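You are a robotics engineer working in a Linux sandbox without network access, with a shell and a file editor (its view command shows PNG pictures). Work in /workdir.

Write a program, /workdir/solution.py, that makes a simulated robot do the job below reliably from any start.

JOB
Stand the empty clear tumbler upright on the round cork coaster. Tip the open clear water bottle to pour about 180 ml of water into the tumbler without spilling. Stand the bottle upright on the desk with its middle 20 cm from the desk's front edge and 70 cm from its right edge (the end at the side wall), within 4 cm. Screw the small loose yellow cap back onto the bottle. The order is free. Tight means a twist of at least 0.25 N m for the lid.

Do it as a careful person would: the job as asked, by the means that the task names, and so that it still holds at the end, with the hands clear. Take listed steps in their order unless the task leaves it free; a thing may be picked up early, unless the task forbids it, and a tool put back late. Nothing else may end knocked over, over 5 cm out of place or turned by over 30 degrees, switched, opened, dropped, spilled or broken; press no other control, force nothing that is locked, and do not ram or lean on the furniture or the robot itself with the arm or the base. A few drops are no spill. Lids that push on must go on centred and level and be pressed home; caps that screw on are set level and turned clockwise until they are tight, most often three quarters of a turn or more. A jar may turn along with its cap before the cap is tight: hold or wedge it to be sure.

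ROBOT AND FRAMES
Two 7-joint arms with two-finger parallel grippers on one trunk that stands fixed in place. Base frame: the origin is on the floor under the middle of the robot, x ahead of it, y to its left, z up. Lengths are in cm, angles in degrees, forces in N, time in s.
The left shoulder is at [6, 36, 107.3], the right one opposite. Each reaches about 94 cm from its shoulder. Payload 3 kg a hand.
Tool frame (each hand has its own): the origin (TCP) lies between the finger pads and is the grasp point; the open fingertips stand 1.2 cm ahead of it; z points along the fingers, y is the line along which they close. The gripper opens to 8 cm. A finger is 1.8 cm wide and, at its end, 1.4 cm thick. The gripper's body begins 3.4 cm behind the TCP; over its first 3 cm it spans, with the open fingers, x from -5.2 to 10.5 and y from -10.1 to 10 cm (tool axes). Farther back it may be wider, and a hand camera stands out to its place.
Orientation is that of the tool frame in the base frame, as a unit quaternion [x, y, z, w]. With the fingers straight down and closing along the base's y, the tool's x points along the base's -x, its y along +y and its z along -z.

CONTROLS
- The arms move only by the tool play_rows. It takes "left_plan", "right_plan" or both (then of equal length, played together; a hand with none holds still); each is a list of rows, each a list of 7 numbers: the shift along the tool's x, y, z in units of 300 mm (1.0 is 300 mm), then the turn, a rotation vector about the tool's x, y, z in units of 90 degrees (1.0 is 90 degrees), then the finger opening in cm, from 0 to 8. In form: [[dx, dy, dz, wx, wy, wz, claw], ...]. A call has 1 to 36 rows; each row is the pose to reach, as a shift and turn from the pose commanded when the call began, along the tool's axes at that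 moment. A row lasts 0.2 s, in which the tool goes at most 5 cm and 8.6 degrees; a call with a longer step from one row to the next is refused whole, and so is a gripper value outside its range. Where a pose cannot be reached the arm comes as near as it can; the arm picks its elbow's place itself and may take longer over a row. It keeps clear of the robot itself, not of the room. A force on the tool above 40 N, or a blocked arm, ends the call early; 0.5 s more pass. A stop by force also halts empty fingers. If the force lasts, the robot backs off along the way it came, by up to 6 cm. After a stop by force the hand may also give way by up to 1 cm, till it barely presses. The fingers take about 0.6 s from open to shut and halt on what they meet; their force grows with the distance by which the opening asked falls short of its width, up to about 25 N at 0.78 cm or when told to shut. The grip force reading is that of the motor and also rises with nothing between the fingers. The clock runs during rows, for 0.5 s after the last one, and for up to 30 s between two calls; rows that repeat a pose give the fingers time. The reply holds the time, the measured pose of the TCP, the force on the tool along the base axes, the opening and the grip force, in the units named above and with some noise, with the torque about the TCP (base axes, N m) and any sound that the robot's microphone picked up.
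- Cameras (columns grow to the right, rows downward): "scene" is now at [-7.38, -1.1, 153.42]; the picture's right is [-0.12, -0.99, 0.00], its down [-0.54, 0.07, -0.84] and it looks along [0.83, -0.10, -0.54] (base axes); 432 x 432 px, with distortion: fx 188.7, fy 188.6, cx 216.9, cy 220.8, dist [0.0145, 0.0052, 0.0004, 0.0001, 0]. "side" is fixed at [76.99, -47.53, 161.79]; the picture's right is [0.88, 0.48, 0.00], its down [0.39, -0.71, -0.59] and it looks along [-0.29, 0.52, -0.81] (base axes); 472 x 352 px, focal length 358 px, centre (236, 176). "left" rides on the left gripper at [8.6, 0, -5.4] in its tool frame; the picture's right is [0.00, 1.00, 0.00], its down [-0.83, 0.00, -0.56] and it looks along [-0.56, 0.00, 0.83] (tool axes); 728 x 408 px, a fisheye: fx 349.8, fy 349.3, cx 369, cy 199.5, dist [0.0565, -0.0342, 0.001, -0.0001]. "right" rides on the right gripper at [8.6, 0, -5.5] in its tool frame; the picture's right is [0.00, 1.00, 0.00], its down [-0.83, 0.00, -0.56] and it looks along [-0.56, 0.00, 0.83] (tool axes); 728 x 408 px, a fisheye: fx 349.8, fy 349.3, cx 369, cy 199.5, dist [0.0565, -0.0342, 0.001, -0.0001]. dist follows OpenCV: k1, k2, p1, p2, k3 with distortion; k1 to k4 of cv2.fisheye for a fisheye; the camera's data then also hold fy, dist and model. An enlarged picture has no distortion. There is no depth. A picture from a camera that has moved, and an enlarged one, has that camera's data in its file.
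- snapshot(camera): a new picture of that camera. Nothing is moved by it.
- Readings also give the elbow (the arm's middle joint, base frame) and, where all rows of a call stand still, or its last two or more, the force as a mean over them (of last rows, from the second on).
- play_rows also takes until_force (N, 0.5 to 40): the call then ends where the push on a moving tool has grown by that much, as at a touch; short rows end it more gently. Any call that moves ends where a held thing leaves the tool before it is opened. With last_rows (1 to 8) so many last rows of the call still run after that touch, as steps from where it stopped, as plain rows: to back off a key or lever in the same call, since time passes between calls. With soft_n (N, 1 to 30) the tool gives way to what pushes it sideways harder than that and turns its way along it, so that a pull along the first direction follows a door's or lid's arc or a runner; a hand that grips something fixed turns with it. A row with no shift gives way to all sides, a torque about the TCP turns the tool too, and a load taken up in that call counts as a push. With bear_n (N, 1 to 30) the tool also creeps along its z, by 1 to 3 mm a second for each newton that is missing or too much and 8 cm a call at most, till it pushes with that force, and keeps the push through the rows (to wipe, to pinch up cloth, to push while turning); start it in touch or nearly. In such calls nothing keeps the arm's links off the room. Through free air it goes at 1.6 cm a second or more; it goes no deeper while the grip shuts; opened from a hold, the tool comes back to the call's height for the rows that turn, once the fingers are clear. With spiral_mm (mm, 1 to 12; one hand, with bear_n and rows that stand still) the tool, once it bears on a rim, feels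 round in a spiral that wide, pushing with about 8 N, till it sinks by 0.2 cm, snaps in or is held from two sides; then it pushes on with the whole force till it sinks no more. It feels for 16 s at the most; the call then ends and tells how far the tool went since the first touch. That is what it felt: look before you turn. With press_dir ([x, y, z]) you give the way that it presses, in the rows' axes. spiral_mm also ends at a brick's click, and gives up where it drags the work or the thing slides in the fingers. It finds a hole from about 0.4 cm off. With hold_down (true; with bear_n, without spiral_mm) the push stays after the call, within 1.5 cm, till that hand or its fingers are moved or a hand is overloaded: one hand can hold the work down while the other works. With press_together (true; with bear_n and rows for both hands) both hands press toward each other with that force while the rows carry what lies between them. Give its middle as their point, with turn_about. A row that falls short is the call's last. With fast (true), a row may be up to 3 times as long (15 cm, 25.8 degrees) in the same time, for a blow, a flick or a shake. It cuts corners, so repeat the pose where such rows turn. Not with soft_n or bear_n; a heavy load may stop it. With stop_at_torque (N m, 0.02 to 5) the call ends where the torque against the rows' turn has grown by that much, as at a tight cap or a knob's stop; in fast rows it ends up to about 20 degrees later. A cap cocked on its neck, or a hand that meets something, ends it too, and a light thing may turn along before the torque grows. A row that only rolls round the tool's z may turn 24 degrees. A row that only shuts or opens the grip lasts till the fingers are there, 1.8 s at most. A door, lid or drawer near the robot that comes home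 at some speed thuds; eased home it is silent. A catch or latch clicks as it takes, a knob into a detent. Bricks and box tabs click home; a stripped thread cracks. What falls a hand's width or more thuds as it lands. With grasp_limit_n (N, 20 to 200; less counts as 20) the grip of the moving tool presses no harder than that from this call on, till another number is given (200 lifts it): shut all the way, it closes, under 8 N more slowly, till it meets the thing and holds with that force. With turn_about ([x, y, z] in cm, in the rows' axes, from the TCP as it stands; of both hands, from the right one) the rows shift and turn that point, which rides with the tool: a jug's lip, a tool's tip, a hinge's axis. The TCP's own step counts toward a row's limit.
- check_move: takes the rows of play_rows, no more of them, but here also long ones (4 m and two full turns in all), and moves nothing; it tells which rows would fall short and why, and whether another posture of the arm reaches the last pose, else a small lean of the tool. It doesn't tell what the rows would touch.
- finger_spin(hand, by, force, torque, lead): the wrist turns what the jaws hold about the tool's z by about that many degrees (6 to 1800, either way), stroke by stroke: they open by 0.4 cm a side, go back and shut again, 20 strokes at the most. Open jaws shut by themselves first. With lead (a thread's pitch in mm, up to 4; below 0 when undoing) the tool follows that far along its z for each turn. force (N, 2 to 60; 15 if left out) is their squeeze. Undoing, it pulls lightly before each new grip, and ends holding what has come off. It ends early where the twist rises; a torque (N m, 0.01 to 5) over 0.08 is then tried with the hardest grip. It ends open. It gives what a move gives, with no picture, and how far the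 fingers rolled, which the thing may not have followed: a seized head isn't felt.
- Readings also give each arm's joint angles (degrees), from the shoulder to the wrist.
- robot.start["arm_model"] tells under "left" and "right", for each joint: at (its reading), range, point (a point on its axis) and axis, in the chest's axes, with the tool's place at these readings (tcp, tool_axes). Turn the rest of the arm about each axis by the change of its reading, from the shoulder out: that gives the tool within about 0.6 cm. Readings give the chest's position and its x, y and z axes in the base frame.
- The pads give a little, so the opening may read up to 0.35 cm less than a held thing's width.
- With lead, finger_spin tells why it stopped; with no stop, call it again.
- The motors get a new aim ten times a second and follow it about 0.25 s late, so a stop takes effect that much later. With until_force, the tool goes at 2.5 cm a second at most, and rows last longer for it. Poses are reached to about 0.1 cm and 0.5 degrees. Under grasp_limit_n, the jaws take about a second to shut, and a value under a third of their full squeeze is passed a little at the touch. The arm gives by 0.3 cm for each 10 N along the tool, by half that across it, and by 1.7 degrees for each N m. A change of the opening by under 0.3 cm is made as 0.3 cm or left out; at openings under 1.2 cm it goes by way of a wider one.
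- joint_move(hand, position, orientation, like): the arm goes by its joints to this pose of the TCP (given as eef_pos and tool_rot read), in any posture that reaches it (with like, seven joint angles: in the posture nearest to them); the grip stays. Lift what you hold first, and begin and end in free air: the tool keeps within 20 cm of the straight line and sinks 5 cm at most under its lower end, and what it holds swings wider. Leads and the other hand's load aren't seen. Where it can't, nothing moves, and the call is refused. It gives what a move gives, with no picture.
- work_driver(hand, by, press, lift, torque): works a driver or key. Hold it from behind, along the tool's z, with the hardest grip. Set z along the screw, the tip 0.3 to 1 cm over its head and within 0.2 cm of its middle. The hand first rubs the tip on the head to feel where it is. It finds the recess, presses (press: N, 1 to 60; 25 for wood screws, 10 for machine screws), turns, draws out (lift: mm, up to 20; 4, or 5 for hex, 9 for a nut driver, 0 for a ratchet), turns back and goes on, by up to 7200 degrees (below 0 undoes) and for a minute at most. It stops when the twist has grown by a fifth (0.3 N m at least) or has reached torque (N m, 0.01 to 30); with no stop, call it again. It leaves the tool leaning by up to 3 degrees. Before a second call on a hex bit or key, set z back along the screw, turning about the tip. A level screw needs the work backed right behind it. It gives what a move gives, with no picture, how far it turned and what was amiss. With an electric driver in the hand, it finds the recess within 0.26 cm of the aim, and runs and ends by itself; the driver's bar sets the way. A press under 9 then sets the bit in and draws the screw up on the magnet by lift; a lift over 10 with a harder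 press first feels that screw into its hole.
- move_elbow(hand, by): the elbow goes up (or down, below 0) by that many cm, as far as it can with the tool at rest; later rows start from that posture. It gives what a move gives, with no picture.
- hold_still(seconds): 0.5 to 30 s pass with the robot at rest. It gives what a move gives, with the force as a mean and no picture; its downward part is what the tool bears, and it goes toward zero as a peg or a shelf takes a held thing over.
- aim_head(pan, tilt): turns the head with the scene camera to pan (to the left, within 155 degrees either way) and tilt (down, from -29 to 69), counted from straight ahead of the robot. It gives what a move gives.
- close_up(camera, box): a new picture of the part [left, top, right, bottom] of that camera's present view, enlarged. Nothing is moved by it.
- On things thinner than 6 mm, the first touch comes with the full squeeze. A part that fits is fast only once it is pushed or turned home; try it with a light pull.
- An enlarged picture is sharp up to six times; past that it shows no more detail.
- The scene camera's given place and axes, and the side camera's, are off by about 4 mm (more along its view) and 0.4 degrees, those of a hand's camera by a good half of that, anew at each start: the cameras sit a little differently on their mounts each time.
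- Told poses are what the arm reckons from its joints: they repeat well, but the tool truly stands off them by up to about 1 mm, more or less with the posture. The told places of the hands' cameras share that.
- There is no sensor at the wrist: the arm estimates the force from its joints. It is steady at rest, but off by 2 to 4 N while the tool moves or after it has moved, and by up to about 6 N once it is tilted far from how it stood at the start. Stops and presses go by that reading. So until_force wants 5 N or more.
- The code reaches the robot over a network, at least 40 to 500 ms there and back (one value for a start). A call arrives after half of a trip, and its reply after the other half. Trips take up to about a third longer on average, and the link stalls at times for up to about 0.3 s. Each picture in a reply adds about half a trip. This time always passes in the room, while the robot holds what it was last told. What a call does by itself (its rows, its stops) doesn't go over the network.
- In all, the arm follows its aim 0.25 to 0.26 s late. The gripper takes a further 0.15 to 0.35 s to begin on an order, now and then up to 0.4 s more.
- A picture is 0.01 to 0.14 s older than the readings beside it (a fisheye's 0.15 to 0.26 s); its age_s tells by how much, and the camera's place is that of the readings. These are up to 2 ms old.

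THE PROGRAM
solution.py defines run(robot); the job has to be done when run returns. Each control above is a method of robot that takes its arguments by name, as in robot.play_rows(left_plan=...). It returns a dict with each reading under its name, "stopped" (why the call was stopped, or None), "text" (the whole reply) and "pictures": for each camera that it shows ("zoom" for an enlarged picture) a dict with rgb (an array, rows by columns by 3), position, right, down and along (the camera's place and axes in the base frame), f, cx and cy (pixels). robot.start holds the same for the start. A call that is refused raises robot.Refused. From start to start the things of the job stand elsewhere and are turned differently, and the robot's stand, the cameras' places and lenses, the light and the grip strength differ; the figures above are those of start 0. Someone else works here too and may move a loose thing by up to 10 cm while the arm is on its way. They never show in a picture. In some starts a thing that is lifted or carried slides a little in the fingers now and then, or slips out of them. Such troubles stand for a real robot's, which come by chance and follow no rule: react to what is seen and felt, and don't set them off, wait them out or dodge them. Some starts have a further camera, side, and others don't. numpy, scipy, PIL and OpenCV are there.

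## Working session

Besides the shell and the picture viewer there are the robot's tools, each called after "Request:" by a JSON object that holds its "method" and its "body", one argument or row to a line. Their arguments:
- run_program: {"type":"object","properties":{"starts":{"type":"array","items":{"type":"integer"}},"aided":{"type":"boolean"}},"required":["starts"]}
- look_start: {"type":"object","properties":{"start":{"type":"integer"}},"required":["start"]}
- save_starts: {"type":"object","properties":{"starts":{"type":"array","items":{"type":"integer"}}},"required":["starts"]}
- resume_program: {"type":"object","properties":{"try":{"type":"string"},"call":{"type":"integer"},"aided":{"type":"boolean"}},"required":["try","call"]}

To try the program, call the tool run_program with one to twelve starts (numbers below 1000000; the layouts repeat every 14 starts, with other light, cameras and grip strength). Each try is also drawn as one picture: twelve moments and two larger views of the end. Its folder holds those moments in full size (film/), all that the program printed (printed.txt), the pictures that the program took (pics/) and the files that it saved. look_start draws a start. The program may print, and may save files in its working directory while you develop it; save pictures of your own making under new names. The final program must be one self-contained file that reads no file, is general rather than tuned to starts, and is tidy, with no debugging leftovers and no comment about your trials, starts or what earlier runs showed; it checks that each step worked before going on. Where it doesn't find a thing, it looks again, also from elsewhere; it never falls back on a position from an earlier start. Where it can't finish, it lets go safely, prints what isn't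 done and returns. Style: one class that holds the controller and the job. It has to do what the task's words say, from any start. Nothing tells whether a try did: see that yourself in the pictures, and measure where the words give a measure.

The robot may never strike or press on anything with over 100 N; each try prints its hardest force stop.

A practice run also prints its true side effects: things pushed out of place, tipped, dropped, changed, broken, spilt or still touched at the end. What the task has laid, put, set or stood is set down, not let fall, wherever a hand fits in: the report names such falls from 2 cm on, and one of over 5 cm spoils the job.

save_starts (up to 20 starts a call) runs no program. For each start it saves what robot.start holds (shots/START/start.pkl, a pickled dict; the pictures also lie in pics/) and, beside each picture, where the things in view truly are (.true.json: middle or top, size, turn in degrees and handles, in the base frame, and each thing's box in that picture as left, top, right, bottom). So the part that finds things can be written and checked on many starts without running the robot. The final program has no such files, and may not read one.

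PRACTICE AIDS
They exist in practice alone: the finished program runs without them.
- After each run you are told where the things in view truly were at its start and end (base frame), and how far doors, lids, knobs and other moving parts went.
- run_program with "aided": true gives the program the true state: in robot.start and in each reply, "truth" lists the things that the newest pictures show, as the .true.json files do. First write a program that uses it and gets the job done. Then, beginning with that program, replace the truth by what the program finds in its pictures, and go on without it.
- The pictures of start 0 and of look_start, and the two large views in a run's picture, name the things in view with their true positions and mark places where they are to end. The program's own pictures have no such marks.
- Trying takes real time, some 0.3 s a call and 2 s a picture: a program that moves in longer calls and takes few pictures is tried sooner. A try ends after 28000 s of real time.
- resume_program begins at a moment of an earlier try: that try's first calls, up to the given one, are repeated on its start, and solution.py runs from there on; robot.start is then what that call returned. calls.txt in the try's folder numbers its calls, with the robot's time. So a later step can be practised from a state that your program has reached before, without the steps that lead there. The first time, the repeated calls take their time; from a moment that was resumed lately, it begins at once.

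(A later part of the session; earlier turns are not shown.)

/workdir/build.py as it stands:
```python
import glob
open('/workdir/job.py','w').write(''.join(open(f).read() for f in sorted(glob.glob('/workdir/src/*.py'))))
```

```bash
cd /workdir; python build.py; cat job.py | sed -n 1,520p
```

```text
"""Stand the tumbler on the coaster, pour 180 ml into it, cap the bottle and stand it at its place.

The right hand moves the tumbler, watches the pour, fits the cap and carries the closed bottle.
The left hand pours, holds the bottle against the twist and helps out where the right one can't
reach. Things are found with the hand cameras, and every move is first rehearsed on a model of the arms.

Units are cm, degrees and ml. A pose is [x, y, z, yaw, pitch, roll]: pitch 0 points the fingers
down, pitch 90 points them level toward yaw, and roll turns about the fingers.
"""
import collections
import itertools
import math

import cv2
import numpy as np
from scipy.optimize import brentq
from scipy.spatial.transform import Rotation

# The job
POUR_ML, POUR_SLACK = 180.0, 7.0
GOAL_FROM_FRONT, GOAL_FROM_RIGHT, GOAL_TOLERANCE = 20.0, 70.0, 4.0
TIGHT_TORQUE = 0.4

# The things: heights count from each thing's foot
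DESK_TOP = 75.0
COASTER_RADIUS, COASTER_HEIGHT = 5.0, 0.6
CAP_RADIUS, CAP_HEIGHT = 1.6, 1.32
RIM_RADIUS, TUMBLER_HEIGHT = 3.82, 9.2
TUMBLER_INSIDE = np.array([[1.1, 3.25], [9.2, 3.68]])  # height, radius
BOTTLE_RADIUS, BOTTLE_HEIGHT, MOUTH_RADIUS = 3.2, 21.3, 1.1
BOTTLE_INSIDE = np.array([[0.15, 2.6], [1.0, 3.12], [13.6, 3.12], [15, 2.9], [19.3, 1.15], [21.3, 1.1]])
CAP_SEATED, CAP_TIGHT = 20.65, 20.38  # the cap's lower edge on the neck
THREAD_PITCH_MM = 3.2
OUTLINES = {  # stacked cylinders: radius, top
    "tumbler": [(4.0, TUMBLER_HEIGHT)],
    "bottle": [(3.25, 16.5), (2.3, 19.0), (1.7, 21.8)],
    "cap": [(CAP_RADIUS, CAP_HEIGHT)],
    "coaster": [(COASTER_RADIUS, COASTER_HEIGHT)],
}

# The handling
CAMERA_IN_TOOL = np.array([8.6, 0.0, -5.45])
FINGERTIP, FINGER_WIDTH = 1.2, 1.8
PAD_BORDER = np.array([[0.73, 5.07, 0.91], [0.73, 5.05, -0.49], [0.73, 4.04, -1.46]])  # of the black pad, fully open
CARRY_SPEED, TURN_RATE = 8.0, 26.0
TUMBLER_SWING = 0.5  # held by its rim, its foot hangs this much toward the fingers
BOTTLE_GRIP_HEIGHT, BOTTLE_GRIP_SHORT = 8.0, 0.4
RIM_GRIP = 2.3  # so shallow that a sliding tumbler leaves the fingers before it could sweep the coaster along
# The opening on the way in, the least and the most that a good grip reads, and the height of carrying.
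Hold = collections.namedtuple("Hold", "opening least most height")
RIM_HOLD, CAP_HOLD = Hold(4.0, 0.15, 1.0, 3.6), Hold(5.0, 2.7, 3.4, 1.7)
HOLDS = {("left", "tumbler"): RIM_HOLD, ("left", "cap"): CAP_HOLD, ("left", "bottle"): Hold(8.0, 5.6, 6.6, 3.5),
         ("right", "tumbler"): RIM_HOLD, ("right", "cap"): CAP_HOLD, ("right", "bottle"): Hold(6.0, 2.7, 3.5, 1.7)}
YAWS, SIDE_GRIP_YAWS = {"left": range(-220, 101, 10), "right": range(-100, 221, 10)}, range(-110, 11, 5)
BACK_FROM_FRONT, BACK_HEIGHT = 48.0, 25.0  # the back of the desk is never entered
NEAREST_X = 47.0  # nearer the trunk, the arm is in its own way
CLUTTER_HEIGHT = 15.0  # taken for all that lies about nearer the front
REST = {"left": np.array([58.0, 30.0, 120.0, -15.0, 0.0, 0.0]), "right": np.array([58.0, -24.0, 118.0, 15.0, 0.0, 0.0])}
SIDE_GRIP_POSE = np.array([66.0, 34.0, 116.0, -45.0, 90.0, 180.0])
SIDE_GRIP_POSTURE = [-80.0, 30.0, 90.0, 125.0, 135.0, 30.0, 20.0]
SUNKEN_ARM = 72.0  # from this angle of the second joint on, the elbow hangs too low to reach across the desk
LOOKOUTS = np.array([[62.0, 2.0, 116.0, 30.0, 0.0, 0.0], [66.0, -42.0, 114.0, -10.0, 0.0, 0.0],
                     [74.0, -14.0, 114.0, 60.0, 15.0, 0.0], [54.0, -12.0, 110.0, 0.0, 0.0, 0.0]])
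PARKING_Y = -34.0  # before the right shoulder
LIP_SHORT = 0.6  # the stream leaves the lip this far before the tumbler's middle
AIM_TILT = 55.0  # no water flows yet at this tilt
WATCH_DIP, WATCH_PITCH = 20.0, 40.0  # of the line of sight to the water, and of the hand that watches it
MOVED = 2.0  # a thing that is seen this far from its known place has been moved
HOVER, FIRST_TURN = 1.4, 100.0  # of the cap: its height over the mouth, and the turn that starts the thread
ATTEMPTS, ROUNDS = 5, 8

UP = np.array([0.0, 0.0, 1.0])
NO_ARM = np.array([[0.0, 0.0, -100.0, 0.0]])
OTHER = {"left": "right", "right": "left"}


class Setback(Exception):
    """A step did not work out and has to be tried again from a safe state."""


def turn_of(pose):
    """Rotation matrices of one or more poses."""
    pose = np.asarray(pose, float)
    angles = pose[..., 3:].reshape(-1, 3) * [1, -1, 1] + [0, 180, 0]
    return Rotation.from_euler("ZYZ", angles, degrees=True).as_matrix().reshape(pose.shape[:-1] + (3, 3))


def pose_with(point, in_tool, yaw, pitch, roll=0.0):
    """The pose that brings a point which rides with the tool to the given point."""
    pose = np.array([0.0, 0.0, 0.0, yaw, pitch, roll])
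    pose[:3] = point - turn_of(pose) @ np.asarray(in_tool, float)
    return pose


def shifted(pose, shift):
    return pose + np.concatenate([shift, np.zeros(3)])


def heading(yaw):
    return np.array([math.cos(math.radians(yaw)), math.sin(math.radians(yaw)), 0.0])


def circle(count):
    angle = np.arange(count) * 2 * math.pi / count
    return np.stack([np.cos(angle), np.sin(angle), np.zeros(count)], axis=1)


def apart(a, b):
    """Distance along the desk."""
    return np.linalg.norm(np.asarray(a)[..., :2] - np.asarray(b)[..., :2], axis=-1)


def finger_reach(pitch):
    """How far the fingers reach under the TCP."""
    return heading(abs(pitch)) @ [FINGERTIP, FINGER_WIDTH / 2, 0]


def hand_balls(opening):
    """The gripper, its camera and the wrist as rows of x, y, z, radius; the four finger balls come first."""
    balls = [(0, side * (opening / 2 + out), z, radius)
             for side in (-1, 1) for out, z, radius in ((0.7, 0.2, 1.0), (1.1, -2.0, 1.4))]
    balls += [(5.3 * x, 10.2 * y, z, 0) for x, y, _ in circle(16) for z in (-3.4, -7.0, -10.0)]
    balls += [(x, y, -3.4, 0) for x in (-2.5, 2.5) for y in (-5.5, -2, 2, 5.5)]
    balls += [(x, y, z, 0) for x in (7.0, 11.0) for y in (-1.5, 1.5) for z in (-4.0, -8.0)]
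    balls += [(0, -5.2, -8, 4.6), (0, 5.2, -8, 4.6), (9, 0, -6.2, 2.0), (0, 0, -13.5, 5.0),
              (4.5, 0, -13.0, 4.2), (0, 0, -20.7, 5.8), (0, 0, -25.5, 5.5)]
    return np.array(balls, float)


def thing_balls(name):
    """An upright thing as rows of x, y, z, radius, about the middle of its foot."""
    radius, height = OUTLINES[name][0][0], OUTLINES[name][-1][1]
    balls = [(*(radius * point), 0) for point in circle(10)]
    for z in np.arange(radius, height, 2.5):
        balls.append((0, 0, z, next(r for r, top in OUTLINES[name] if z <= top)))
    return np.array(balls, float)


def tumbler_volume(level):
    """Water in the tumbler when its surface stands that high over the foot."""
    floor, low = TUMBLER_INSIDE[0]
    high = np.interp(level, *TUMBLER_INSIDE.T)
    return math.pi * max(level - floor, 0.0) * (low * low + low * high + high * high) / 3


def bottle_capacity(tilt):
    """The most water that stays in the bottle at that tilt."""
    z = np.linspace(BOTTLE_INSIDE[0, 0], BOTTLE_HEIGHT, 200)
    radius = np.interp(z, *BOTTLE_INSIDE.T)
    surface = np.clip((MOUTH_RADIUS - (BOTTLE_HEIGHT - z) / math.tan(math.radians(tilt))) / radius, -1, 1)
    area = radius ** 2 * (np.arccos(surface) - surface * np.sqrt(1 - surface ** 2))
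    return float(area.sum() * (z[1] - z[0]))


def tilt_that_keeps(volume):
    return brentq(lambda tilt: bottle_capacity(tilt) - volume, 30, 120, xtol=0.005)


def arc(radius, height, first, last, count=16):
    """Part of a circle about a thing's axis, as rows of: toward the camera, across, up."""
    angle = np.radians(np.linspace(first, last, count))
    return np.stack([radius * np.cos(angle), radius * np.sin(angle), np.full(count, height)], axis=1)


def flanks(low_radius, low, high_radius, high):
    """The right and the left outline of a cone, in the same terms."""
    ends = np.array([[0.12 * low_radius, low_radius, low], [0.12 * high_radius, high_radius, high]])
    return np.linspace(*ends, 8), np.linspace(*ends[::-1], 8) * [1, -1, 1]


def cap_cues(height, breadth=0.15, clear=0.12):
    return [("gold", "bright", arc(1.52, height + 1.27, 105, 255, 24), breadth, clear),
            ("gold", "bright", arc(1.54, height + 0.07, -75, 75, 24), breadth, clear)]


# What things look like. A cue holds: a channel of the picture, the kind of contour in it, the
# contour's points, its breadth, and the contrast that counts as clear.
CUES = {
    "tumbler": [("dark", "ridge", arc(3.88, 9.1, 0, 350, 48), 0.5, 0.15)],
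    "bottle": [("gold", "ridge", arc(1.48, 20.05, -90, 90), 0.35, 0.08),
               ("green", "ridge", arc(BOTTLE_RADIUS, 11.0, -65, 65), 0.4, 0.03),
               ("green", "bright", arc(BOTTLE_RADIUS, 6.25, -65, 65), 0.12, 0.05)]
    + [("yellow", "dim", flank, 0.35, 0.05) for flank in flanks(BOTTLE_RADIUS, 7.0, BOTTLE_RADIUS, 11.0)],
    "cap": cap_cues(0.0),
    "coaster": [("speckle", "bright", arc(COASTER_RADIUS, 0.5, 0, 345, 24), 1.0, 0.4),
                ("speckle", "area", arc(2.5, 0.6, 0, 315, 12), 1.0, 0.4),
                ("green", "dim", arc(COASTER_RADIUS, 0.6, 100, 260), 0.35, 0.02),
                ("dark", "bright", arc(COASTER_RADIUS, 0.0, -80, 80), 0.3, 0.1)],
    "closed bottle": cap_cues(CAP_TIGHT),
    "held cap": cap_cues(0.0, 0.05, 0.3),
    "near rim": [("dark", "ridge", arc(3.87, 9.15, -90, 90, 24), 0.35, 0.15)],
    "near ring": [("gold", "ridge", arc(1.48, 20.05, -90, 90), 0.35, 0.08)],
    "tumbler wall": [("yellow", "groove", flank, 0.35, 0.03) for flank in flanks(3.5, 3.0, 3.77, 8.0)],
    "collar": [("yellow", "bright", arc(1.545, 19.87, -85, 85, 40), 0.05, 0.3)],
    "water": [("green", "bright", arc(3.48, -0.1, -60, 60, 24), 0.12, 0.012),
              ("green", "dim", arc(3.48, 0.16, -60, 60, 24), 0.12, 0.012),
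              ("green", "bright", arc(3.48, 0.18, 110, 250, 24), 0.12, 0.012)],
    # These are given in axes of their own: the bottle's, the tool's and the desk's.
    "ring": [("gold", "ridge", arc(1.48, 20.05, 0, 350, 36), 0.3, 0.08)],
    "pads": [("dark", "bright", np.linspace(*PAD_BORDER[i:i + 2], 12)[1:-1][::-side] * [1, side, 1], 0.05, 1.0)
             for side in (1, -1) for i in (0, 1)],
    "front edge": [(name, kind, np.linspace([0, 60, 0], [0, -70, 0], 66), 0.6, clear)
                   for name, kind, clear in (("bare", "bright", 0.7), ("dark", "dim", 0.4))],
    "right edge": [("yellow", "bright", np.linspace([2, 0, 0], [26, 0, 0], 24), 0.6, 0.1)],
}
LEAST_SCORE = {"tumbler": 0.39, "bottle": 0.32, "closed bottle": 0.42, "cap": 0.42, "coaster": 0.53, "held cap": 0.3,
               "collar": 0.3, "near rim": 0.45, "near ring": 0.42, "tumbler wall": 0.2, "water": 0.26, "ring": 0.3,
               "pads": 0.3, "front edge": 0.24, "right edge": 0.3}


def project(picture, points):
    """The pixels at which points of the base frame appear."""
    axes = np.array([picture["right"], picture["down"], picture["along"]], np.float32)
    x, y, z = np.moveaxis((points - picture["position"]).astype(np.float32) @ axes.T, -1, 0)
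    if picture.get("model") == "fisheye":
        radius = np.hypot(x, y) + 1e-6
        angle = np.minimum(np.arctan2(radius, z), 1.3)
        scale = angle * np.polyval(np.float32([*picture["dist"][::-1], 1]), angle * angle) / radius
    else:
        scale = 1 / np.maximum(z, 1e-3)
    return np.stack([picture["cx"] + picture["f"] * scale * x,
                     picture["cy"] + picture.get("fy", picture["f"]) * scale * y], axis=-1)


def sample(image, pixels):
    """Values of an image at a grid of pixels; not a number outside it."""
    parts = [cv2.remap(image, part, None, cv2.INTER_LINEAR, borderValue=(np.nan,) * 3)
             for part in np.array_split(pixels.astype(np.float32), 1 + len(pixels) // 30000)]
    return np.concatenate(parts)


def channel(picture, name):
    """A quality of each pixel whose contrasts are the same in light and shade; it is kept with the picture."""
    if name in picture:
        return picture[name]
    if name == "gold":  # yellower than the wood of the desk
        yellow = channel(picture, "yellow")
        image = np.maximum(yellow, np.percentile(yellow[::4, ::4], 70))
    elif name == "wood":
        yellow = channel(picture, "yellow")
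        image = np.float32((yellow > 0.5 * np.percentile(yellow[::4, ::4], 80)) & (channel(picture, "green") < -0.04))
    elif name == "bare":  # the desk with nothing on it
        wood, yellow, dark = (channel(picture, other) for other in ("wood", "yellow", "dark"))
        image = wood * (yellow > 0.68 * np.median(yellow[wood > 0])) * (dark < np.median(dark[wood > 0]) + 0.7)
    elif name == "speckle":  # fine detail that runs all ways, over a whole patch, as in cork
        wood = channel(picture, "wood")
        energy = np.log(np.maximum(cv2.cornerMinEigenVal(channel(picture, "dark"), 5), 1e-7)) / 2
        image = cv2.GaussianBlur(np.clip(energy - np.median(energy[wood > 0]), 0, 1.5) * wood, (0, 0), 1.2)
        image = cv2.morphologyEx(image, cv2.MORPH_OPEN, cv2.getStructuringElement(cv2.MORPH_ELLIPSE, (13, 13)))
    else:
        rgb = cv2.GaussianBlur(picture["rgb"].astype(np.float32), (0, 0), max(0.6, picture["f"] / 900)) + 8
        red, green, blue = np.moveaxis(rgb, -1, 0)
        picture.update(yellow=1 - blue / np.minimum(red, green), green=(green - red) / (green + red),
                       dark=-np.log(red + green + blue))
        image = picture[name]
    picture[name] = image
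    return image


def match(picture, cues, feet, axes=None):
    """How well the picture shows a thing's contours if it stands at each of the feet; 1 is the best."""
    if axes is None:
        toward = (picture["position"] - feet) * [1, 1, 0] / apart(picture["position"], feet)[:, None]
        axes = np.stack([toward, np.cross(UP, toward), np.broadcast_to(UP, feet.shape)], axis=1)
    scores = []
    for name, kind, contour, breadth, clear in cues:
        points = feet[:, None] + contour @ axes
        image, pixels = channel(picture, name), project(picture, points)
        size = breadth * picture["f"] / np.linalg.norm(picture["position"] - points[:, len(contour) // 2], axis=1)
        outward = np.gradient(pixels, axis=1)[..., ::-1] * np.float32([-1, 1])
        outward *= (np.maximum(size, 1.3)[:, None] / (np.linalg.norm(outward, axis=2) + 1e-6))[..., None]
        inner, on, outer = (sample(image, pixels + side * outward) for side in (-1, 0, 1))
        contrast = {"bright": inner - outer, "dim": outer - inner, "area": on,
                    "ridge": on - np.maximum(inner, outer), "groove": np.minimum(inner, outer) - on}[kind]
        contrast = np.nan_to_num(contrast).clip(-clear / 2, None)
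        scores.append(contrast / (np.abs(contrast) + clear))
    return np.hstack(scores).mean(axis=1)


def grid(reach, step):
    """Points that fill a box about the origin."""
    lines = [np.arange(-math.ceil(half / step), math.ceil(half / step) + 1) * step for half in reach]
    return np.stack(np.meshgrid(*lines, indexing="ij"), axis=-1).reshape(-1, 3)


def locate(picture, cues, middle, reach, step, axes=None):
    """The foot within reach of the middle at which the picture shows the cues best, and its score."""
    directions = np.eye(3) if axes is None else axes
    feet = middle + grid(reach, step) @ directions
    for _ in range(4):
        scores = match(picture, cues, feet, axes)
        best = feet[np.argsort(-scores)[:12]]
        feet = (best[:, None] + grid(np.sign(reach) * step, step / 2) @ directions).reshape(-1, 3)
        step /= 2
    return best[0], scores.max()


def locate_in_all(pictures, cues, middle, reach):
    """The foot on which several pictures agree most, and the best single score."""
    candidates = [locate(picture, cues, middle, reach, 0.33)[0] for picture in pictures]
    fits = [[locate(picture, cues, foot, (0.5, 0.5, 0), 0.25) for picture in pictures] for foot in candidates]
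    feet, scores = map(np.array, zip(*max(fits, key=lambda fit: sum(score for _, score in fit))))
    return np.average(feet, axis=0, weights=np.maximum(scores, 0.01) ** 4), scores.max()

class PouringJob:
    """The controller of the two arms and the job that they do."""

    def __init__(self, robot):
        self.robot = robot
        self.state = robot.start
        self.random = np.random.default_rng(0)
        self.arm = {hand: self.arm_geometry(hand) for hand in OTHER}
        self.pose = {hand: np.array([*self.state[hand + "_eef_pos"], 0.0, 0.0, 0.0]) for hand in OTHER}
        self.commanded = {hand: self.measured(hand) for hand in OTHER}
        self.claw = {hand: 8.0 for hand in OTHER}
        self.load = {hand: None for hand in OTHER}  # name, and foot and axes in the tool frame
        self.place = {}  # the middle of the foot of each thing that stands on the desk
        self.camera_error = {hand: np.zeros(3) for hand in OTHER}  # in the tool frame
        self.front, self.wall, self.goal = 0.0, -100.0, None
        self.room = np.full((1, 1), 100.0)  # for each square cm from the desk's corner on, the distance to clutter
        self.stuck = None  # the hand and the thing that last found no way to their place
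        self.poured = 0.0
        self.cap_is_tight = False

    # Model of the arms

    def arm_geometry(self, hand):
        """Joints of an arm in the base frame, and the balls that stand for its forearm."""
        model = self.state["arm_model"][hand]
        chest, axes = np.array(self.state["chest position"]), np.array(self.state["chest axes"])
        points, spin = chest + np.array(model["point"]) @ axes, np.array(model["axis"]) @ axes
        spin /= np.linalg.norm(spin, axis=1, keepdims=True)
        limits = np.array(model["range"], float)
        limits[3, 0] = 27.0  # the elbow is straight there
        elbow, wrist = points[3], points[4]
        housing = spin[5] * (1 if hand == "right" else -1)
        back = (elbow - wrist) / np.linalg.norm(elbow - wrist)
        forearm = [(*(wrist + back * b + housing * h), radius) for b, h, radius in
                   ((0, 0, 7), (0, 7.5, 5.5), (9, 7.5, 4.5), (17, 4, 5.5), (25, 0, 7), (39, 0, 9))]
        return {"at": np.array(model["at"]), "points": points, "spin": spin, "limits": limits,
                "tcp": chest + np.array(model["tcp"]) @ axes,
                "axes": self.measured(hand)[1], "forearm": np.array(forearm)}

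    def kinematics(self, hand, joints):
        """For rows of joint angles: the TCP, the tool's axes, the Jacobian and the forearm's balls."""
        arm = self.arm[hand]
        turn, shift = np.tile(np.eye(3), (len(joints), 1, 1)), np.zeros((len(joints), 3))
        points, spins, forearm = [], [], None
        for i, (point, spin) in enumerate(zip(arm["points"], arm["spin"])):
            points.append(turn @ point + shift)
            spins.append(turn @ spin)
            turn = turn @ Rotation.from_rotvec(np.outer(joints[:, i] - arm["at"][i], spin), degrees=True).as_matrix()
            shift = points[-1] - turn @ point
            if i == 4:
                forearm = arm["forearm"][:, :3] @ turn.swapaxes(1, 2) + shift[:, None]
        tcp = turn @ arm["tcp"] + shift
        points, spins = np.stack(points, 1), np.stack(spins, 1)
        jacobian = np.concatenate([np.cross(spins, tcp[:, None] - points), 30 * spins], axis=2).swapaxes(1, 2)
        return tcp, turn @ arm["axes"], jacobian, forearm

    def follow(self, hand, joints, poses, rounds=2):
        """Joint angles that reach the poses with the least motion, as the arm itself does, and what they miss by."""
        goal, limits = turn_of(poses), self.arm[hand]["limits"]
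        for remaining in range(rounds, -1, -1):
            tcp, axes, jacobian, _ = self.kinematics(hand, joints)
            error = np.hstack([poses[:, :3] - tcp, 30 * Rotation.from_matrix(goal @ axes.swapaxes(1, 2)).as_rotvec()])
            if not remaining:
                return joints, np.linalg.norm(error, axis=1)
            gain = np.linalg.solve(jacobian @ jacobian.swapaxes(1, 2) + 0.3 * np.eye(6), error[..., None])
            step = np.degrees(jacobian.swapaxes(1, 2) @ gain)[..., 0]
            step /= np.maximum(1, np.abs(step).max(axis=1, keepdims=True) / 15)
            joints = np.clip(joints + step, limits[:, 0], limits[:, 1])

    def body(self, hand, joints, load, opening):
        """Centres and radii of the balls of a hand, its forearm and, last, its load."""
        tcp, axes, _, forearm = self.kinematics(hand, joints)
        own = hand_balls(opening)
        centres = [own[:, :3] @ axes.swapaxes(1, 2) + tcp[:, None], forearm]
        radii = [own[:, 3], self.arm[hand]["forearm"][:, 3]]
        if load:
            name, foot, thing_axes = load
            balls = thing_balls(name)
            centres.append((balls[:, :3] @ thing_axes.T + foot) @ axes.swapaxes(1, 2) + tcp[:, None])
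            radii.append(balls[:, 3])
        return np.concatenate(centres, axis=1), np.concatenate(radii), len(own) + forearm.shape[1]

    def arm_balls(self, hand, joints=None):
        """The solid balls of an arm, by default as it stands, for the other arm to keep clear of."""
        joints = self.joints(hand) if joints is None else joints
        carried = self.load[hand] if self.load[hand] and self.load[hand][0] not in self.place else None
        centres, radii, _ = self.body(hand, joints[None], carried, self.claw[hand])
        return np.column_stack([centres[0], radii])[radii > 0]

    def clearance(self, centres, radii, own, things, other_arm):
        """The least gap of each body to the desk, the things on it and the other arm."""
        x, y, z = centres[..., 0], centres[..., 1], centres[..., 2] - DESK_TOP
        desk = np.hypot(np.maximum(self.front - x, 0), np.maximum(z, 0)) - radii
        back = np.minimum(np.maximum(self.front + BACK_FROM_FRONT - x, z - BACK_HEIGHT), y - self.wall - 5) - radii
        gaps = [desk[:, 4:own].min(axis=1) + 0.3, back.min(axis=1) + 2]
        for name, foot in things.items():
            beside = np.hypot(x - foot[0], y - foot[1])
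            for radius, top in OUTLINES[name]:
                over = z + DESK_TOP - foot[2] - top
                gaps.append((np.maximum(beside - radius, over * (3 if top < 2 else 1)) - radii).min(axis=1))
        solid = radii > 0
        between = np.linalg.norm(centres[:, solid, None] - other_arm[:, :3], axis=3)
        gaps.append((between - radii[solid, None] - other_arm[:, 3]).min(axis=(1, 2)) - 2)
        return np.min(gaps, axis=0)

    def gap_to_clutter(self, centres, radii):
        cells = np.clip(centres[..., :2] - [self.front, self.wall], 0, np.array(self.room.shape) - 1).astype(int)
        over = centres[..., 2] - DESK_TOP - CLUTTER_HEIGHT
        return (np.maximum(self.room[cells[..., 0], cells[..., 1]], over) - radii).min(axis=1)

    def rehearse(self, hand, paths, ignore=(), jump=True, load=None, opening=None, other_arm=None):
        """Costs of candidate paths (infinite where one does not work) and the joint angles at their ends.

        With jump, the way to a path's first pose only settles the posture and is not checked.
        """
        paths = np.asarray(paths, float)
        count, limits = len(paths), self.arm[hand]["limits"]
        start, joints = np.tile(self.pose[hand], (count, 1)), np.tile(self.joints(hand), (count, 1))
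        load = load or self.load[hand]
        opening = self.claw[hand] if opening is None else opening
        other_arm = self.arm_balls(OTHER[hand]) if other_arm is None else other_arm
        things = {name: foot for name, foot in self.place.items() if name not in ignore}
        works, least = np.ones(count, bool), np.full((3, count), np.inf)
        for leg in range(paths.shape[1]):
            way = paths[:, leg] - start
            checked = leg > 0 or not jump
            size = max(np.linalg.norm(way[:, :3], axis=1).max() / 2.5, np.abs(way[:, 3:]).sum(axis=1).max() / 8)
            steps = max(1, math.ceil(size if checked else size / 2))
            for step in range(1, steps + 1):
                live = np.flatnonzero(works)
                if not len(live):
                    break
                poses = start[live] + way[live] * step / steps
                angles, miss = self.follow(hand, joints[live], poses, 2 if step < steps else 4)
                joints[live] = angles
                if checked or step == steps:
                    centres, radii, own = self.body(hand, angles, load, opening)
                    margin = np.minimum(angles - limits[:, 0], limits[:, 1] - angles).min(axis=1)
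                    gap = self.clearance(centres, radii, own, things, other_arm)
                    least[:, live] = np.minimum(least[:, live], [margin, gap, self.gap_to_clutter(centres, radii)])
                    works[live] = (miss < 0.4) & (margin > 3) & (gap > 0.4)
            start = paths[:, leg]
        cramped, close, cluttered = np.maximum([[25], [4], [3]] - least, 0)
        cost = 2 * (cramped / 20) ** 2 + 3 * (close / 3.5) ** 2 + 0.8 * np.minimum(cluttered, 8)
        return np.where(works, cost, np.inf), joints

    # Moves

    def measured(self, hand):
        return np.array(self.state[hand + "_eef_pos"]), Rotation.from_quat(self.state[hand + "_tool_rot"]).as_matrix()

    def joints(self, hand):
        return np.array(self.state[hand + "_joint angles"])

    def is_level(self, hand):
        """Whether a hand is in the posture for gripping from the side."""
        return self.pose[hand][4] == SIDE_GRIP_POSE[4]

    def yaws(self, hand):
        return SIDE_GRIP_YAWS if self.is_level(hand) else YAWS[hand]

    def resume_from_reading(self, hand):
        """Take over the pose in which the robot itself has left a hand."""
        position, axes = self.commanded[hand] = self.measured(hand)
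        pose = self.pose[hand] = np.concatenate([position, self.pose[hand][3:]])
        if pose[4] == 0:
            pose[3] += Rotation.from_matrix(axes @ turn_of(pose).T).as_rotvec(degrees=True)[2]

    def play(self, hand, poses, **options):
        """Run through the poses in one call; tells why it was stopped, if it was."""
        poses = np.asarray(poses, float)
        position, axes = self.commanded[hand]
        shifts = (poses[:, :3] - position) @ axes / 30
        turns = Rotation.from_matrix(axes.T @ turn_of(poses)).as_rotvec(degrees=True) / 90
        rows = np.column_stack([shifts, turns, np.full(len(poses), self.claw[hand])])
        self.state = self.robot.play_rows(**{hand + "_plan": rows.tolist()}, **options)
        position, axes = self.measured(hand)
        poses = np.vstack([self.pose[hand], poses])
        errors = Rotation.from_matrix(axes @ turn_of(poses).swapaxes(1, 2)).as_rotvec()
        misses = np.linalg.norm(poses[:, :3] - position, axis=1) + 20 * np.linalg.norm(errors, axis=1)
        stopped = self.state["stopped"] or ("the arm fell short" if misses[-1] > 1.5 else None)
        if stopped or "bear_n" in options:
            self.pose[hand] = poses[np.argmin(misses)]
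            self.resume_from_reading(hand)
        else:
            # Readings jitter and commands drift: the belief lies between the two.
            self.pose[hand] = poses[-1]
            self.commanded[hand] = (poses[-1, :3] + 0.4 * (position - poses[-1, :3]),
                                    Rotation.from_rotvec(0.4 * errors[-1]).as_matrix() @ turn_of(poses[-1]))
        return stopped

    def move(self, hand, goal, speed=15.0, **options):
        """A straight, eased move."""
        start = self.pose[hand]
        way = goal - start
        count = max(2, math.ceil(5 * max(np.linalg.norm(way[:3]) / speed, np.abs(way[3:]).sum() / TURN_RATE)))
        parts = math.ceil(count / 36)
        time = np.linspace(0, 1, math.ceil(count / parts) + 1)[1:]
        for part in range(parts):
            shares = (part + time * time * (3 - 2 * time)) / parts
            self.check(hand, self.play(hand, start + np.outer(shares, way), **options))

    def check(self, hand, stopped=None):
        """Make sure that a move ran to its end and that shut fingers still hold their load."""
        if self.load[hand] and not self.claw[hand] and not self.holds(hand):
            raise Setback(f"the {self.load[hand][0]} slipped out")
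        if stopped:
            raise Setback(stopped)

    def feel_down(self, hand, height, beyond=0.0, speed=1.5):
        """Lower the TCP to a height, or that much beyond, until it touches; tells how far above the height it stays.

        The force is only an estimate, so an early touch counts only if it is felt twice.
        """
        goal, before = shifted(self.pose[hand], UP * (height - beyond - self.pose[hand][2])), np.inf
        while True:
```

```bash
cd /workdir; cat job.py | sed -n 520,900p
```

```text
        while True:
            count = min(36, max(2, math.ceil(5 * abs(self.pose[hand][2] - goal[2]) / speed)))
            touched = self.play(hand, np.linspace(self.pose[hand], goal, count + 1)[1:], until_force=6)
            self.check(hand)
            left = self.pose[hand][2] - height
            if not touched or left < 0.3 or before - left < 0.3:
                return left
            before = left

    def travel(self, hand, goal, **options):
        if not self.try_travel(hand, goal, **options):
            raise Setback(f"the {hand} hand finds no clear way")

    def try_travel(self, hand, goal, climb=25.0, **options):
        """Go to a pose by the cheapest clear way that rises by climb at the most; tells whether there is one."""
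        start = self.pose[hand]
        paths = [[start, start, goal]]
        for height in max(start[2], goal[2]) + np.linspace(0, climb, 6):
            paths.append([shifted(end, UP * (height - end[2])) for end in (start, goal)] + [goal])
        fair = self.rehearse(hand, [[start], [goal]])[0].max() + 0.7
        for more in (0, 150, 400):
            paths += [self.detour(start, goal, climb) for _ in range(more)]
            cost, _ = self.rehearse(hand, paths, jump=False)
            if cost.min() < fair:
                break
        if not np.isfinite(cost.min()):
            return False
        legs = np.diff(np.array([[start] + path for path in paths]), axis=1)
        for pose in paths[np.argmin(cost + np.linalg.norm(legs[..., :3], axis=2).sum(axis=1) / 30)]:
            if np.abs(pose - self.pose[hand]).max() > 0.02:
                self.move(hand, pose, **options)
        return True

    def detour(self, start, goal, climb):
        """A path to the goal by way of two random poses."""
        spread = self.random.uniform(3, 16)
        path = [start + (goal - start) * share for share in np.sort(self.random.uniform(-0.3, 1.3, 2)).clip(0, 1)]
        for pose in path:
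            pose[[0, 1, 3]] += self.random.normal(0, spread, 3)
            pose[0] = max(pose[0], NEAREST_X)
            pose[2] += self.random.uniform(0, climb) * self.random.integers(2)
        return path + [goal]

    def set_claw(self, hand, opening):
        """Open or shut the fingers and wait for them; tells the opening that they reach."""
        self.claw[hand] = opening
        self.state = self.robot.play_rows(**{hand + "_plan": [[0, 0, 0, 0, 0, 0, opening]] * 5})
        return self.state[hand + "_opening"]

    # Looking

    def photograph(self, hand, box=None):
        """A picture from a hand's camera, or an enlarged part of one."""
        reply = self.robot.close_up(camera=hand, box=box) if box else self.robot.snapshot(camera=hand)
        picture = dict(reply["pictures"]["zoom" if box else hand])
        picture["position"] = picture["position"] + self.measured(hand)[1] @ self.camera_error[hand]
        return picture

    def box_around(self, picture, point, half):
        middle = np.clip(project(picture, point), half, np.array(picture["rgb"].shape[1::-1]) - half)
        return np.concatenate([middle - half, middle + half]).round().tolist()

    def calibrate(self, hand):
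        """Find out from the open finger pads where a camera truly sits; gives the picture."""
        self.set_claw(hand, 8.0)
        picture = self.photograph(hand)
        tcp, axes = self.measured(hand)
        seen, score = locate(picture, CUES["pads"], tcp, (1.0, 1.0, 1.0), 0.09, axes.T)
        if score > LEAST_SCORE["pads"]:
            self.camera_error[hand] += axes.T @ (tcp - seen)
            picture["position"] += tcp - seen
        return picture

    def find_desk(self, pictures):
        """Find the desk's front and right edge, and from them the bottle's place; tells whether they show."""
        turns = [np.array([heading(yaw), heading(yaw + 90), UP]) for yaw in np.arange(-8, 8.1, 0.5)]
        fits = [(*locate(picture, CUES["front edge"], np.array([60, 0, DESK_TOP]), (20, 0, 0), 0.4, axes), axes)
                for picture in pictures for axes in turns]
        front, front_score, axes = max(fits, key=lambda fit: fit[1])
        corner, score = locate(pictures[-1], CUES["right edge"], front - axes[1] * 80, (0, 25, 0), 0.4, axes)
        if front_score > LEAST_SCORE["front edge"] and score > LEAST_SCORE["right edge"]:
            self.front, self.wall = front[0], corner[1]
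            self.goal = corner + np.array([GOAL_FROM_FRONT, GOAL_FROM_RIGHT, 0]) @ axes
        return self.goal is not None

    def find(self, pictures, name, known=None):
        """The foot of a thing near its known place or anywhere on the desk; None if the pictures don't show it."""
        if name == "coaster" and self.poured and self.tumbler_is_placed():
            return self.place[name]  # it can't be taken from under the tumbler, whose water shows it twice
        looks = "closed bottle" if name == "bottle" and self.cap_is_tight else name
        middle, reach = ([self.front + 23, -8], (22, 50, 0)) if known is None else (known[:2], (12, 12, 0))
        foot, score = locate_in_all(pictures, CUES[looks], np.array([*middle, DESK_TOP]), reach)
        if name in ("tumbler", "cap") and apart(foot, self.place.get("coaster", np.zeros(3))) < COASTER_RADIUS:
            foot, score = locate_in_all(pictures, CUES[looks], foot + UP * COASTER_HEIGHT, (1.5, 1.5, 0))
        expected = known is not None and apart(foot, known) < MOVED
        return foot if score > LEAST_SCORE[looks] * (0.7 if expected else 1.0) else None

    def look(self, hand, *names):
        """Measure the named things anew and note any other that has been moved; tells whether those were seen."""
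        picture = self.photograph(hand)
        eye, missing = picture["position"], set(names)
        for name, known in self.place.items():
            steep = eye[2] - known[2] - OUTLINES[name][-1][1] / 2 > 0.8 * apart(eye, known)
            foot = self.find([picture], name, known) if steep or name in names else None
            if foot is None:
                continue
            missing.discard(name)
            sharp = name in names and name != "coaster"  # its soft outline is measured no better from close by
            if apart(foot, known) > (1.3 if sharp else MOVED):
                self.place[name] = foot
            elif sharp:
                sight = (known - eye) * [1, 1, 0] / apart(known, eye)
                self.place[name] = foot if steep else foot - sight * (sight @ (foot - known))
        return not missing

    def look_from_afar(self, hand, name):
        self.rest(hand)
        if not self.look(hand, name):
            raise Setback(f"the {name} is no longer where it was seen")

    def survey(self):
        """Find the desk, the things of the job and the clutter, from the rest poses and if need be from elsewhere."""
        pictures = [self.calibrate(hand) for hand in ("left", "right")]
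        missing = ["tumbler", "coaster", "bottle"] + ["cap"] * (not self.cap_is_tight)
        lookouts = iter(LOOKOUTS)
        while True:
            if self.goal is not None or self.find_desk(pictures):
                for name in missing[:]:
                    foot = self.find(pictures, name, self.place.get(name))
                    foot = self.find(pictures, name) if foot is None else foot
                    if foot is not None:
                        self.place[name] = foot
                        missing.remove(name)
                self.map_clutter(pictures)
            if not missing:
                return
            if not any(self.try_travel("right", lookout) for lookout in lookouts):
                self.place = {name: foot for name, foot in self.place.items() if name not in missing}
                raise Setback("nowhere to be seen: " + ", ".join(missing))
            pictures.append(self.photograph("right"))

    def map_clutter(self, pictures):
        """Whatever hides the bare desk in all pictures, and is no thing of the job, is clutter."""
        cells = np.stack(np.meshgrid(self.front + np.arange(BACK_FROM_FRONT), self.wall + np.arange(160),
                                     [DESK_TOP + 4], indexing="ij"), axis=-1)[:, :, 0]
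        views = np.array([sample(channel(picture, "bare"), project(picture, cells)) for picture in pictures])
        taken = ~(views > 0.5).any(axis=0) & np.isfinite(views).any(axis=0)
        for foot in self.place.values():
            taken &= apart(cells, foot) > 9
        taken = cv2.morphologyEx(np.uint8(taken), cv2.MORPH_OPEN, np.ones((5, 5), np.uint8), borderValue=0)
        self.room = cv2.distanceTransform(1 - taken, cv2.DIST_L2, 5)

    # Taking things and putting them down

    def grips(self, hand, name):
        """Ways to hold a thing, as pitch, roll and the load that the hand then has."""
        if self.is_level(hand):
            ways = [(90, 180, [BOTTLE_GRIP_SHORT, 0, -BOTTLE_GRIP_HEIGHT])]
        elif name != "tumbler":
            below = CAP_TIGHT if name == "bottle" else 0.0  # the closed bottle is taken by its cap
            ways = [(pitch, 0, [0, 0, -below - 0.15 - finger_reach(pitch)]) for pitch in (0, 12, 21)]
        else:
            ways = [(pitch, 0, [0, side * (RIM_RADIUS - 0.1), RIM_GRIP - TUMBLER_HEIGHT - finger_reach(pitch)])
                    for side in (-1, 1) for pitch in (0, 10, -10, 20, -20, 25)]
        axes = [turn_of([0, 0, 0, 0, pitch, roll]).T for pitch, roll, _ in ways]
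        return [(pitch, roll, (name, back @ foot, back)) for (pitch, roll, foot), back in zip(ways, axes)]

    def stand_offs(self, hand, name, grip):
        """The poses on the way in to a grip, from each of which the thing is looked at."""
        if self.is_level(hand):
            return [shifted(grip, UP * up - heading(grip[3]) * back) for back, up in ((13, 12), (7, 0))]
        return [shifted(grip, UP * up) for up in ((10, 3) if name == "cap" else (13, 4.5))]

    def plan_put(self, hand, grip, spots, ignore=(), other_arm=None):
        """Poses that stand a load on the spots, with their costs."""
        pitch, roll, load = grip
        poses = np.array([pose_with(spot, load[1], yaw, pitch, roll) for spot in spots for yaw in self.yaws(hand)])
        name, hold = load[0], HOLDS[hand, load[0]]
        paths = [[self.stand_offs(hand, name, pose)[-1], shifted(pose, UP * hold.height), pose] for pose in poses]
        return poses, self.rehearse(hand, paths, (name, *ignore), True, load, hold.opening, other_arm)[0]

    def plan_take(self, hand, name, spots=None, ignore=(), level=False):
        """The best cost, grip and way in for taking a thing, so that it can also be stood on one of the spots."""
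        best = (np.inf, None, None)
        for grip in self.grips(hand, name)[:1 if level else None]:
            pitch, roll, load = grip
            poses = [pose_with(self.place[name], load[1], yaw, pitch, roll) for yaw in self.yaws(hand)]
            paths = np.array([self.stand_offs(hand, name, pose) + [pose] for pose in poses])
            cost, _ = self.rehearse(hand, paths, (name, *ignore), opening=HOLDS[hand, name].opening)
            cost += np.abs(paths[:, 0, 3] - self.pose[hand][3]) / 200 + abs(pitch) % 90 / 40
            if spots is not None and cost.min() < best[0]:
                cost += self.plan_put(hand, grip, spots, ignore, NO_ARM if self.load[OTHER[hand]] else None)[1].min()
            if cost.min() < best[0]:
                best = (cost.min(), grip, paths[np.argmin(cost)])
        return best

    def can_take(self, hand, name, spots=None, ignore=()):
        return np.isfinite(self.plan_take(hand, name, spots, ignore)[0])

    def costs_of_spots(self, hand, name, spots):
        """How hard it would be for a hand to get at a thing on each of the spots."""
        costs = self.plan_put(hand, self.grips(hand, name)[0], spots, other_arm=NO_ARM)[1]
        return costs.reshape(len(spots), -1).min(axis=1)

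    def take(self, hand, name, spots=None, ignore=(), level=False):
        """Close in on a thing, looking at it on the way, and grip it."""
        for _ in range(ATTEMPTS):
            _, grip, path = self.plan_take(hand, name, spots, ignore, level)
            if grip is None:
                raise Setback(f"the {hand} hand can't get at the {name}")
            self.travel(hand, path[0])
            if self.close_in(hand, name, path):
                break
        else:
            raise Setback(f"the {name} does not stay in one place")
        hold = HOLDS[hand, name]
        if not hold.least < self.set_claw(hand, 0.0) < hold.most:
            self.set_claw(hand, hold.opening)
            self.back_off(hand, name)
            raise Setback(f"the grip missed the {name}")
        position, axes = self.measured(hand)
        _, planned, thing_axes = grip[2]
        foot = axes.T @ (self.place.pop(name) - position)
        foot[1] = planned[1] * (1 - TUMBLER_SWING / RIM_RADIUS)  # the fingers centre what they grip
        self.load[hand] = (name, foot, thing_axes)

    def close_in(self, hand, name, path):
        """Follow the way in, corrected by each look; tells whether all still stood as it was planned."""
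        planned = dict(self.place)
        self.set_claw(hand, HOLDS[hand, name].opening)
        for stage in (1, 2):
            seen = self.look(hand, name)
            shift = self.place[name] - planned[name]
            if not seen or any(apart(self.place[thing], planned[thing]) > MOVED for thing in planned):
                self.move(hand, path[0])
                if not seen:
                    self.look_from_afar(hand, name)
                return False
            if stage == 1:
                self.move(hand, shifted(path[1], shift), speed=5, until_force=15)
        way = path[-1, :3] - path[-2, :3]
        self.move(hand, shifted(path[-1], shift - way * 0.8), speed=6)
        if self.is_level(hand):
            self.move(hand, shifted(path[-1], shift), speed=4)
        elif self.feel_down(hand, path[-1, 2] + shift[2]) > 0.5:
            self.move(hand, path[0])
            return False
        return True

    def holds(self, hand):
        hold = HOLDS[hand, self.load[hand][0]]
        return hold.least < self.state[hand + "_opening"] < hold.most

    def foot_of_load(self, hand):
        position, axes = self.measured(hand)
        return position + axes @ self.load[hand][1]

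    def correct_load(self, hand, foot):
        position, axes = self.measured(hand)
        self.load[hand] = (self.load[hand][0], axes.T @ (foot - position), self.load[hand][2])

    def carry_height(self, hand):
        return DESK_TOP + HOLDS[hand, self.load[hand][0]].height

    def lift(self, hand):
        self.move(hand, shifted(self.pose[hand], UP * (self.carry_height(hand) - self.foot_of_load(hand)[2])), speed=3)

    def carry(self, hand, spots, extra=0.0, ignore=()):
        """Carry the load low over the desk to the best of the spots; tells that spot."""
        _, _, _, yaw, pitch, roll = self.pose[hand]
        poses, cost = self.plan_put(hand, (pitch, roll, self.load[hand]), spots, ignore)
        cost += np.repeat(np.broadcast_to(extra, len(spots)), len(self.yaws(hand))) + np.abs(poses[:, 3] - yaw) / 100
        while np.isfinite(cost.min()):
            choice = np.argmin(cost)
            spot = spots[choice // len(self.yaws(hand))]
            if self.carry_to(hand, shifted(poses[choice], UP * (self.carry_height(hand) - spot[2]))):
                return spot
            cost[apart(poses, poses[choice]) + np.abs(poses[:, 3] - poses[choice, 3]) / 4 < 7] = np.inf
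        self.stuck = (hand, self.load[hand][0])
        raise Setback(f"there is no way to carry the {self.load[hand][0]} to its place")

    def carry_to(self, hand, goal):
        """Travel with the load, as low as the things in the way allow; tells whether there was a way."""
        guard = {"until_force": 15} if self.is_level(hand) else {}
        self.check_slide(hand)
        arrived = any(self.try_travel(hand, goal, climb, speed=CARRY_SPEED, **guard) for climb in (0.0, 12.0))
        self.check_slide(hand)
        return arrived

    def check_slide(self, hand):
        """Gripped from the side, the bottle can slide down to the desk; its ring then comes into the camera's view."""
        if self.is_level(hand):
            foot = np.array([*self.foot_of_load(hand)[:2], DESK_TOP])
            if locate(self.photograph(hand), CUES["near ring"], foot, (1, 1, 1), 0.15)[1] > LEAST_SCORE["near ring"]:
                self.correct_load(hand, foot)
                self.set_down(hand, DESK_TOP)
                raise Setback("the bottle slid down between the fingers")

    def set_down(self, hand, height):
        """Lower the load until it stands on a surface at that height."""
        self.feel_down(hand, self.pose[hand][2] - (self.foot_of_load(hand)[2] - height), beyond=1.5)
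        self.place[self.load[hand][0]] = np.array([*self.foot_of_load(hand)[:2], height])

    def let_go(self, hand):
        name = self.load[hand][0]
        self.set_claw(hand, HOLDS[hand, name].opening)
        self.load[hand] = None
        self.back_off(hand, name)

    def back_off(self, hand, name):
        """Draw the open fingers straight away from a thing, then farther where there is room."""
        far, near = self.stand_offs(hand, name, self.pose[hand])
        self.move(hand, near, speed=6)
        self.try_travel(hand, far)

    def transfer(self, hand, name, spots, extra=0.0):
        """Stand a thing on the best of the spots on the desk."""
        self.take(hand, name, spots)
        self.lift(hand)
        self.carry(hand, spots, extra)
        self.set_down(hand, DESK_TOP)
        self.let_go(hand)

    def hand_for(self, name, spots, ignore=()):
        """The hand that can bring a thing to one of the spots, if need be after the other one has passed it on."""
        was_stuck, self.stuck = self.stuck == ("right", name), None
        if self.is_level("left") or (not was_stuck and self.can_take("right", name, spots, ignore)):
            return "right"
        self.rest("right")
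        if self.can_take("left", name, spots, ignore):
            return "left"
        between = self.free_spots((6, 12), range(-24, 19, 6), 12, set(OUTLINES) - {name})
        giver = "right" if self.can_take("right", name, between) else "left"
        self.transfer(giver, name, between, self.costs_of_spots(OTHER[giver], name, between))
        self.rest(giver)
        return OTHER[giver]

    # The steps of the job

    def free_spots(self, xs, ys, gap, apart_from):
        """Points on the desk, xs counted from its front edge, that keep a gap to the given things."""
        spots = [np.array([self.front + x, y, DESK_TOP]) for x in xs for y in ys]
        spots = [spot for spot in spots
                 if all(apart(spot, self.place[name]) > gap for name in apart_from if name in self.place)]
        if not spots:
            raise Setback("there is no free spot on the desk")
        return spots

    def park_cap(self, needed):
        """Lay the cap before the right shoulder, clear of the coaster and of the left arm's work."""
        others = ("tumbler", "coaster", "bottle")
        if self.place["cap"][1] < PARKING_Y + 12 and self.plan_take("right", "cap", level=True)[0] < 5 \
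                and apart(self.place["cap"], self.place["coaster"]) > 13:
            return
        spots = self.free_spots((8, 14, 20), PARKING_Y + np.arange(-20, 11, 6), 14, others)
        spots = sorted(spots, key=lambda spot: apart(spot, [self.front + 12, PARKING_Y]))[:4]
        if not needed and self.plan_take("right", "cap", spots)[0] > 4.5 \
                and (self.can_take("right", "cap", ignore=("bottle",)) or not self.can_take("left", "cap")):
            return
        if self.load["left"]:
            self.let_go("left")
            self.rest("left")
        self.transfer(self.hand_for("cap", spots), "cap", spots, np.arange(len(spots)) * 0.2)
        self.rest("left")

    def tumbler_is_placed(self):
        return "tumbler" in self.place and "coaster" in self.place \
            and apart(self.place["tumbler"], self.place["coaster"]) < COASTER_RADIUS - TUMBLER_INSIDE[0, 1]

    def place_tumbler(self):
        if self.tumbler_is_placed():
            return
        if not self.cap_is_tight:
            self.park_cap(needed=apart(self.place["cap"], self.place["coaster"]) < COASTER_RADIUS + CAP_RADIUS)
        self.look("left")
        hand = self.hand_for("tumbler", self.top_of_coaster(), ignore=("coaster",))
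        self.take(hand, "tumbler", self.top_of_coaster(), ignore=("coaster",))
        self.lift(hand)
        for _ in range(ATTEMPTS):
            self.look(OTHER[hand])
            spot = self.carry(hand, self.top_of_coaster(), ignore=("coaster",))
```

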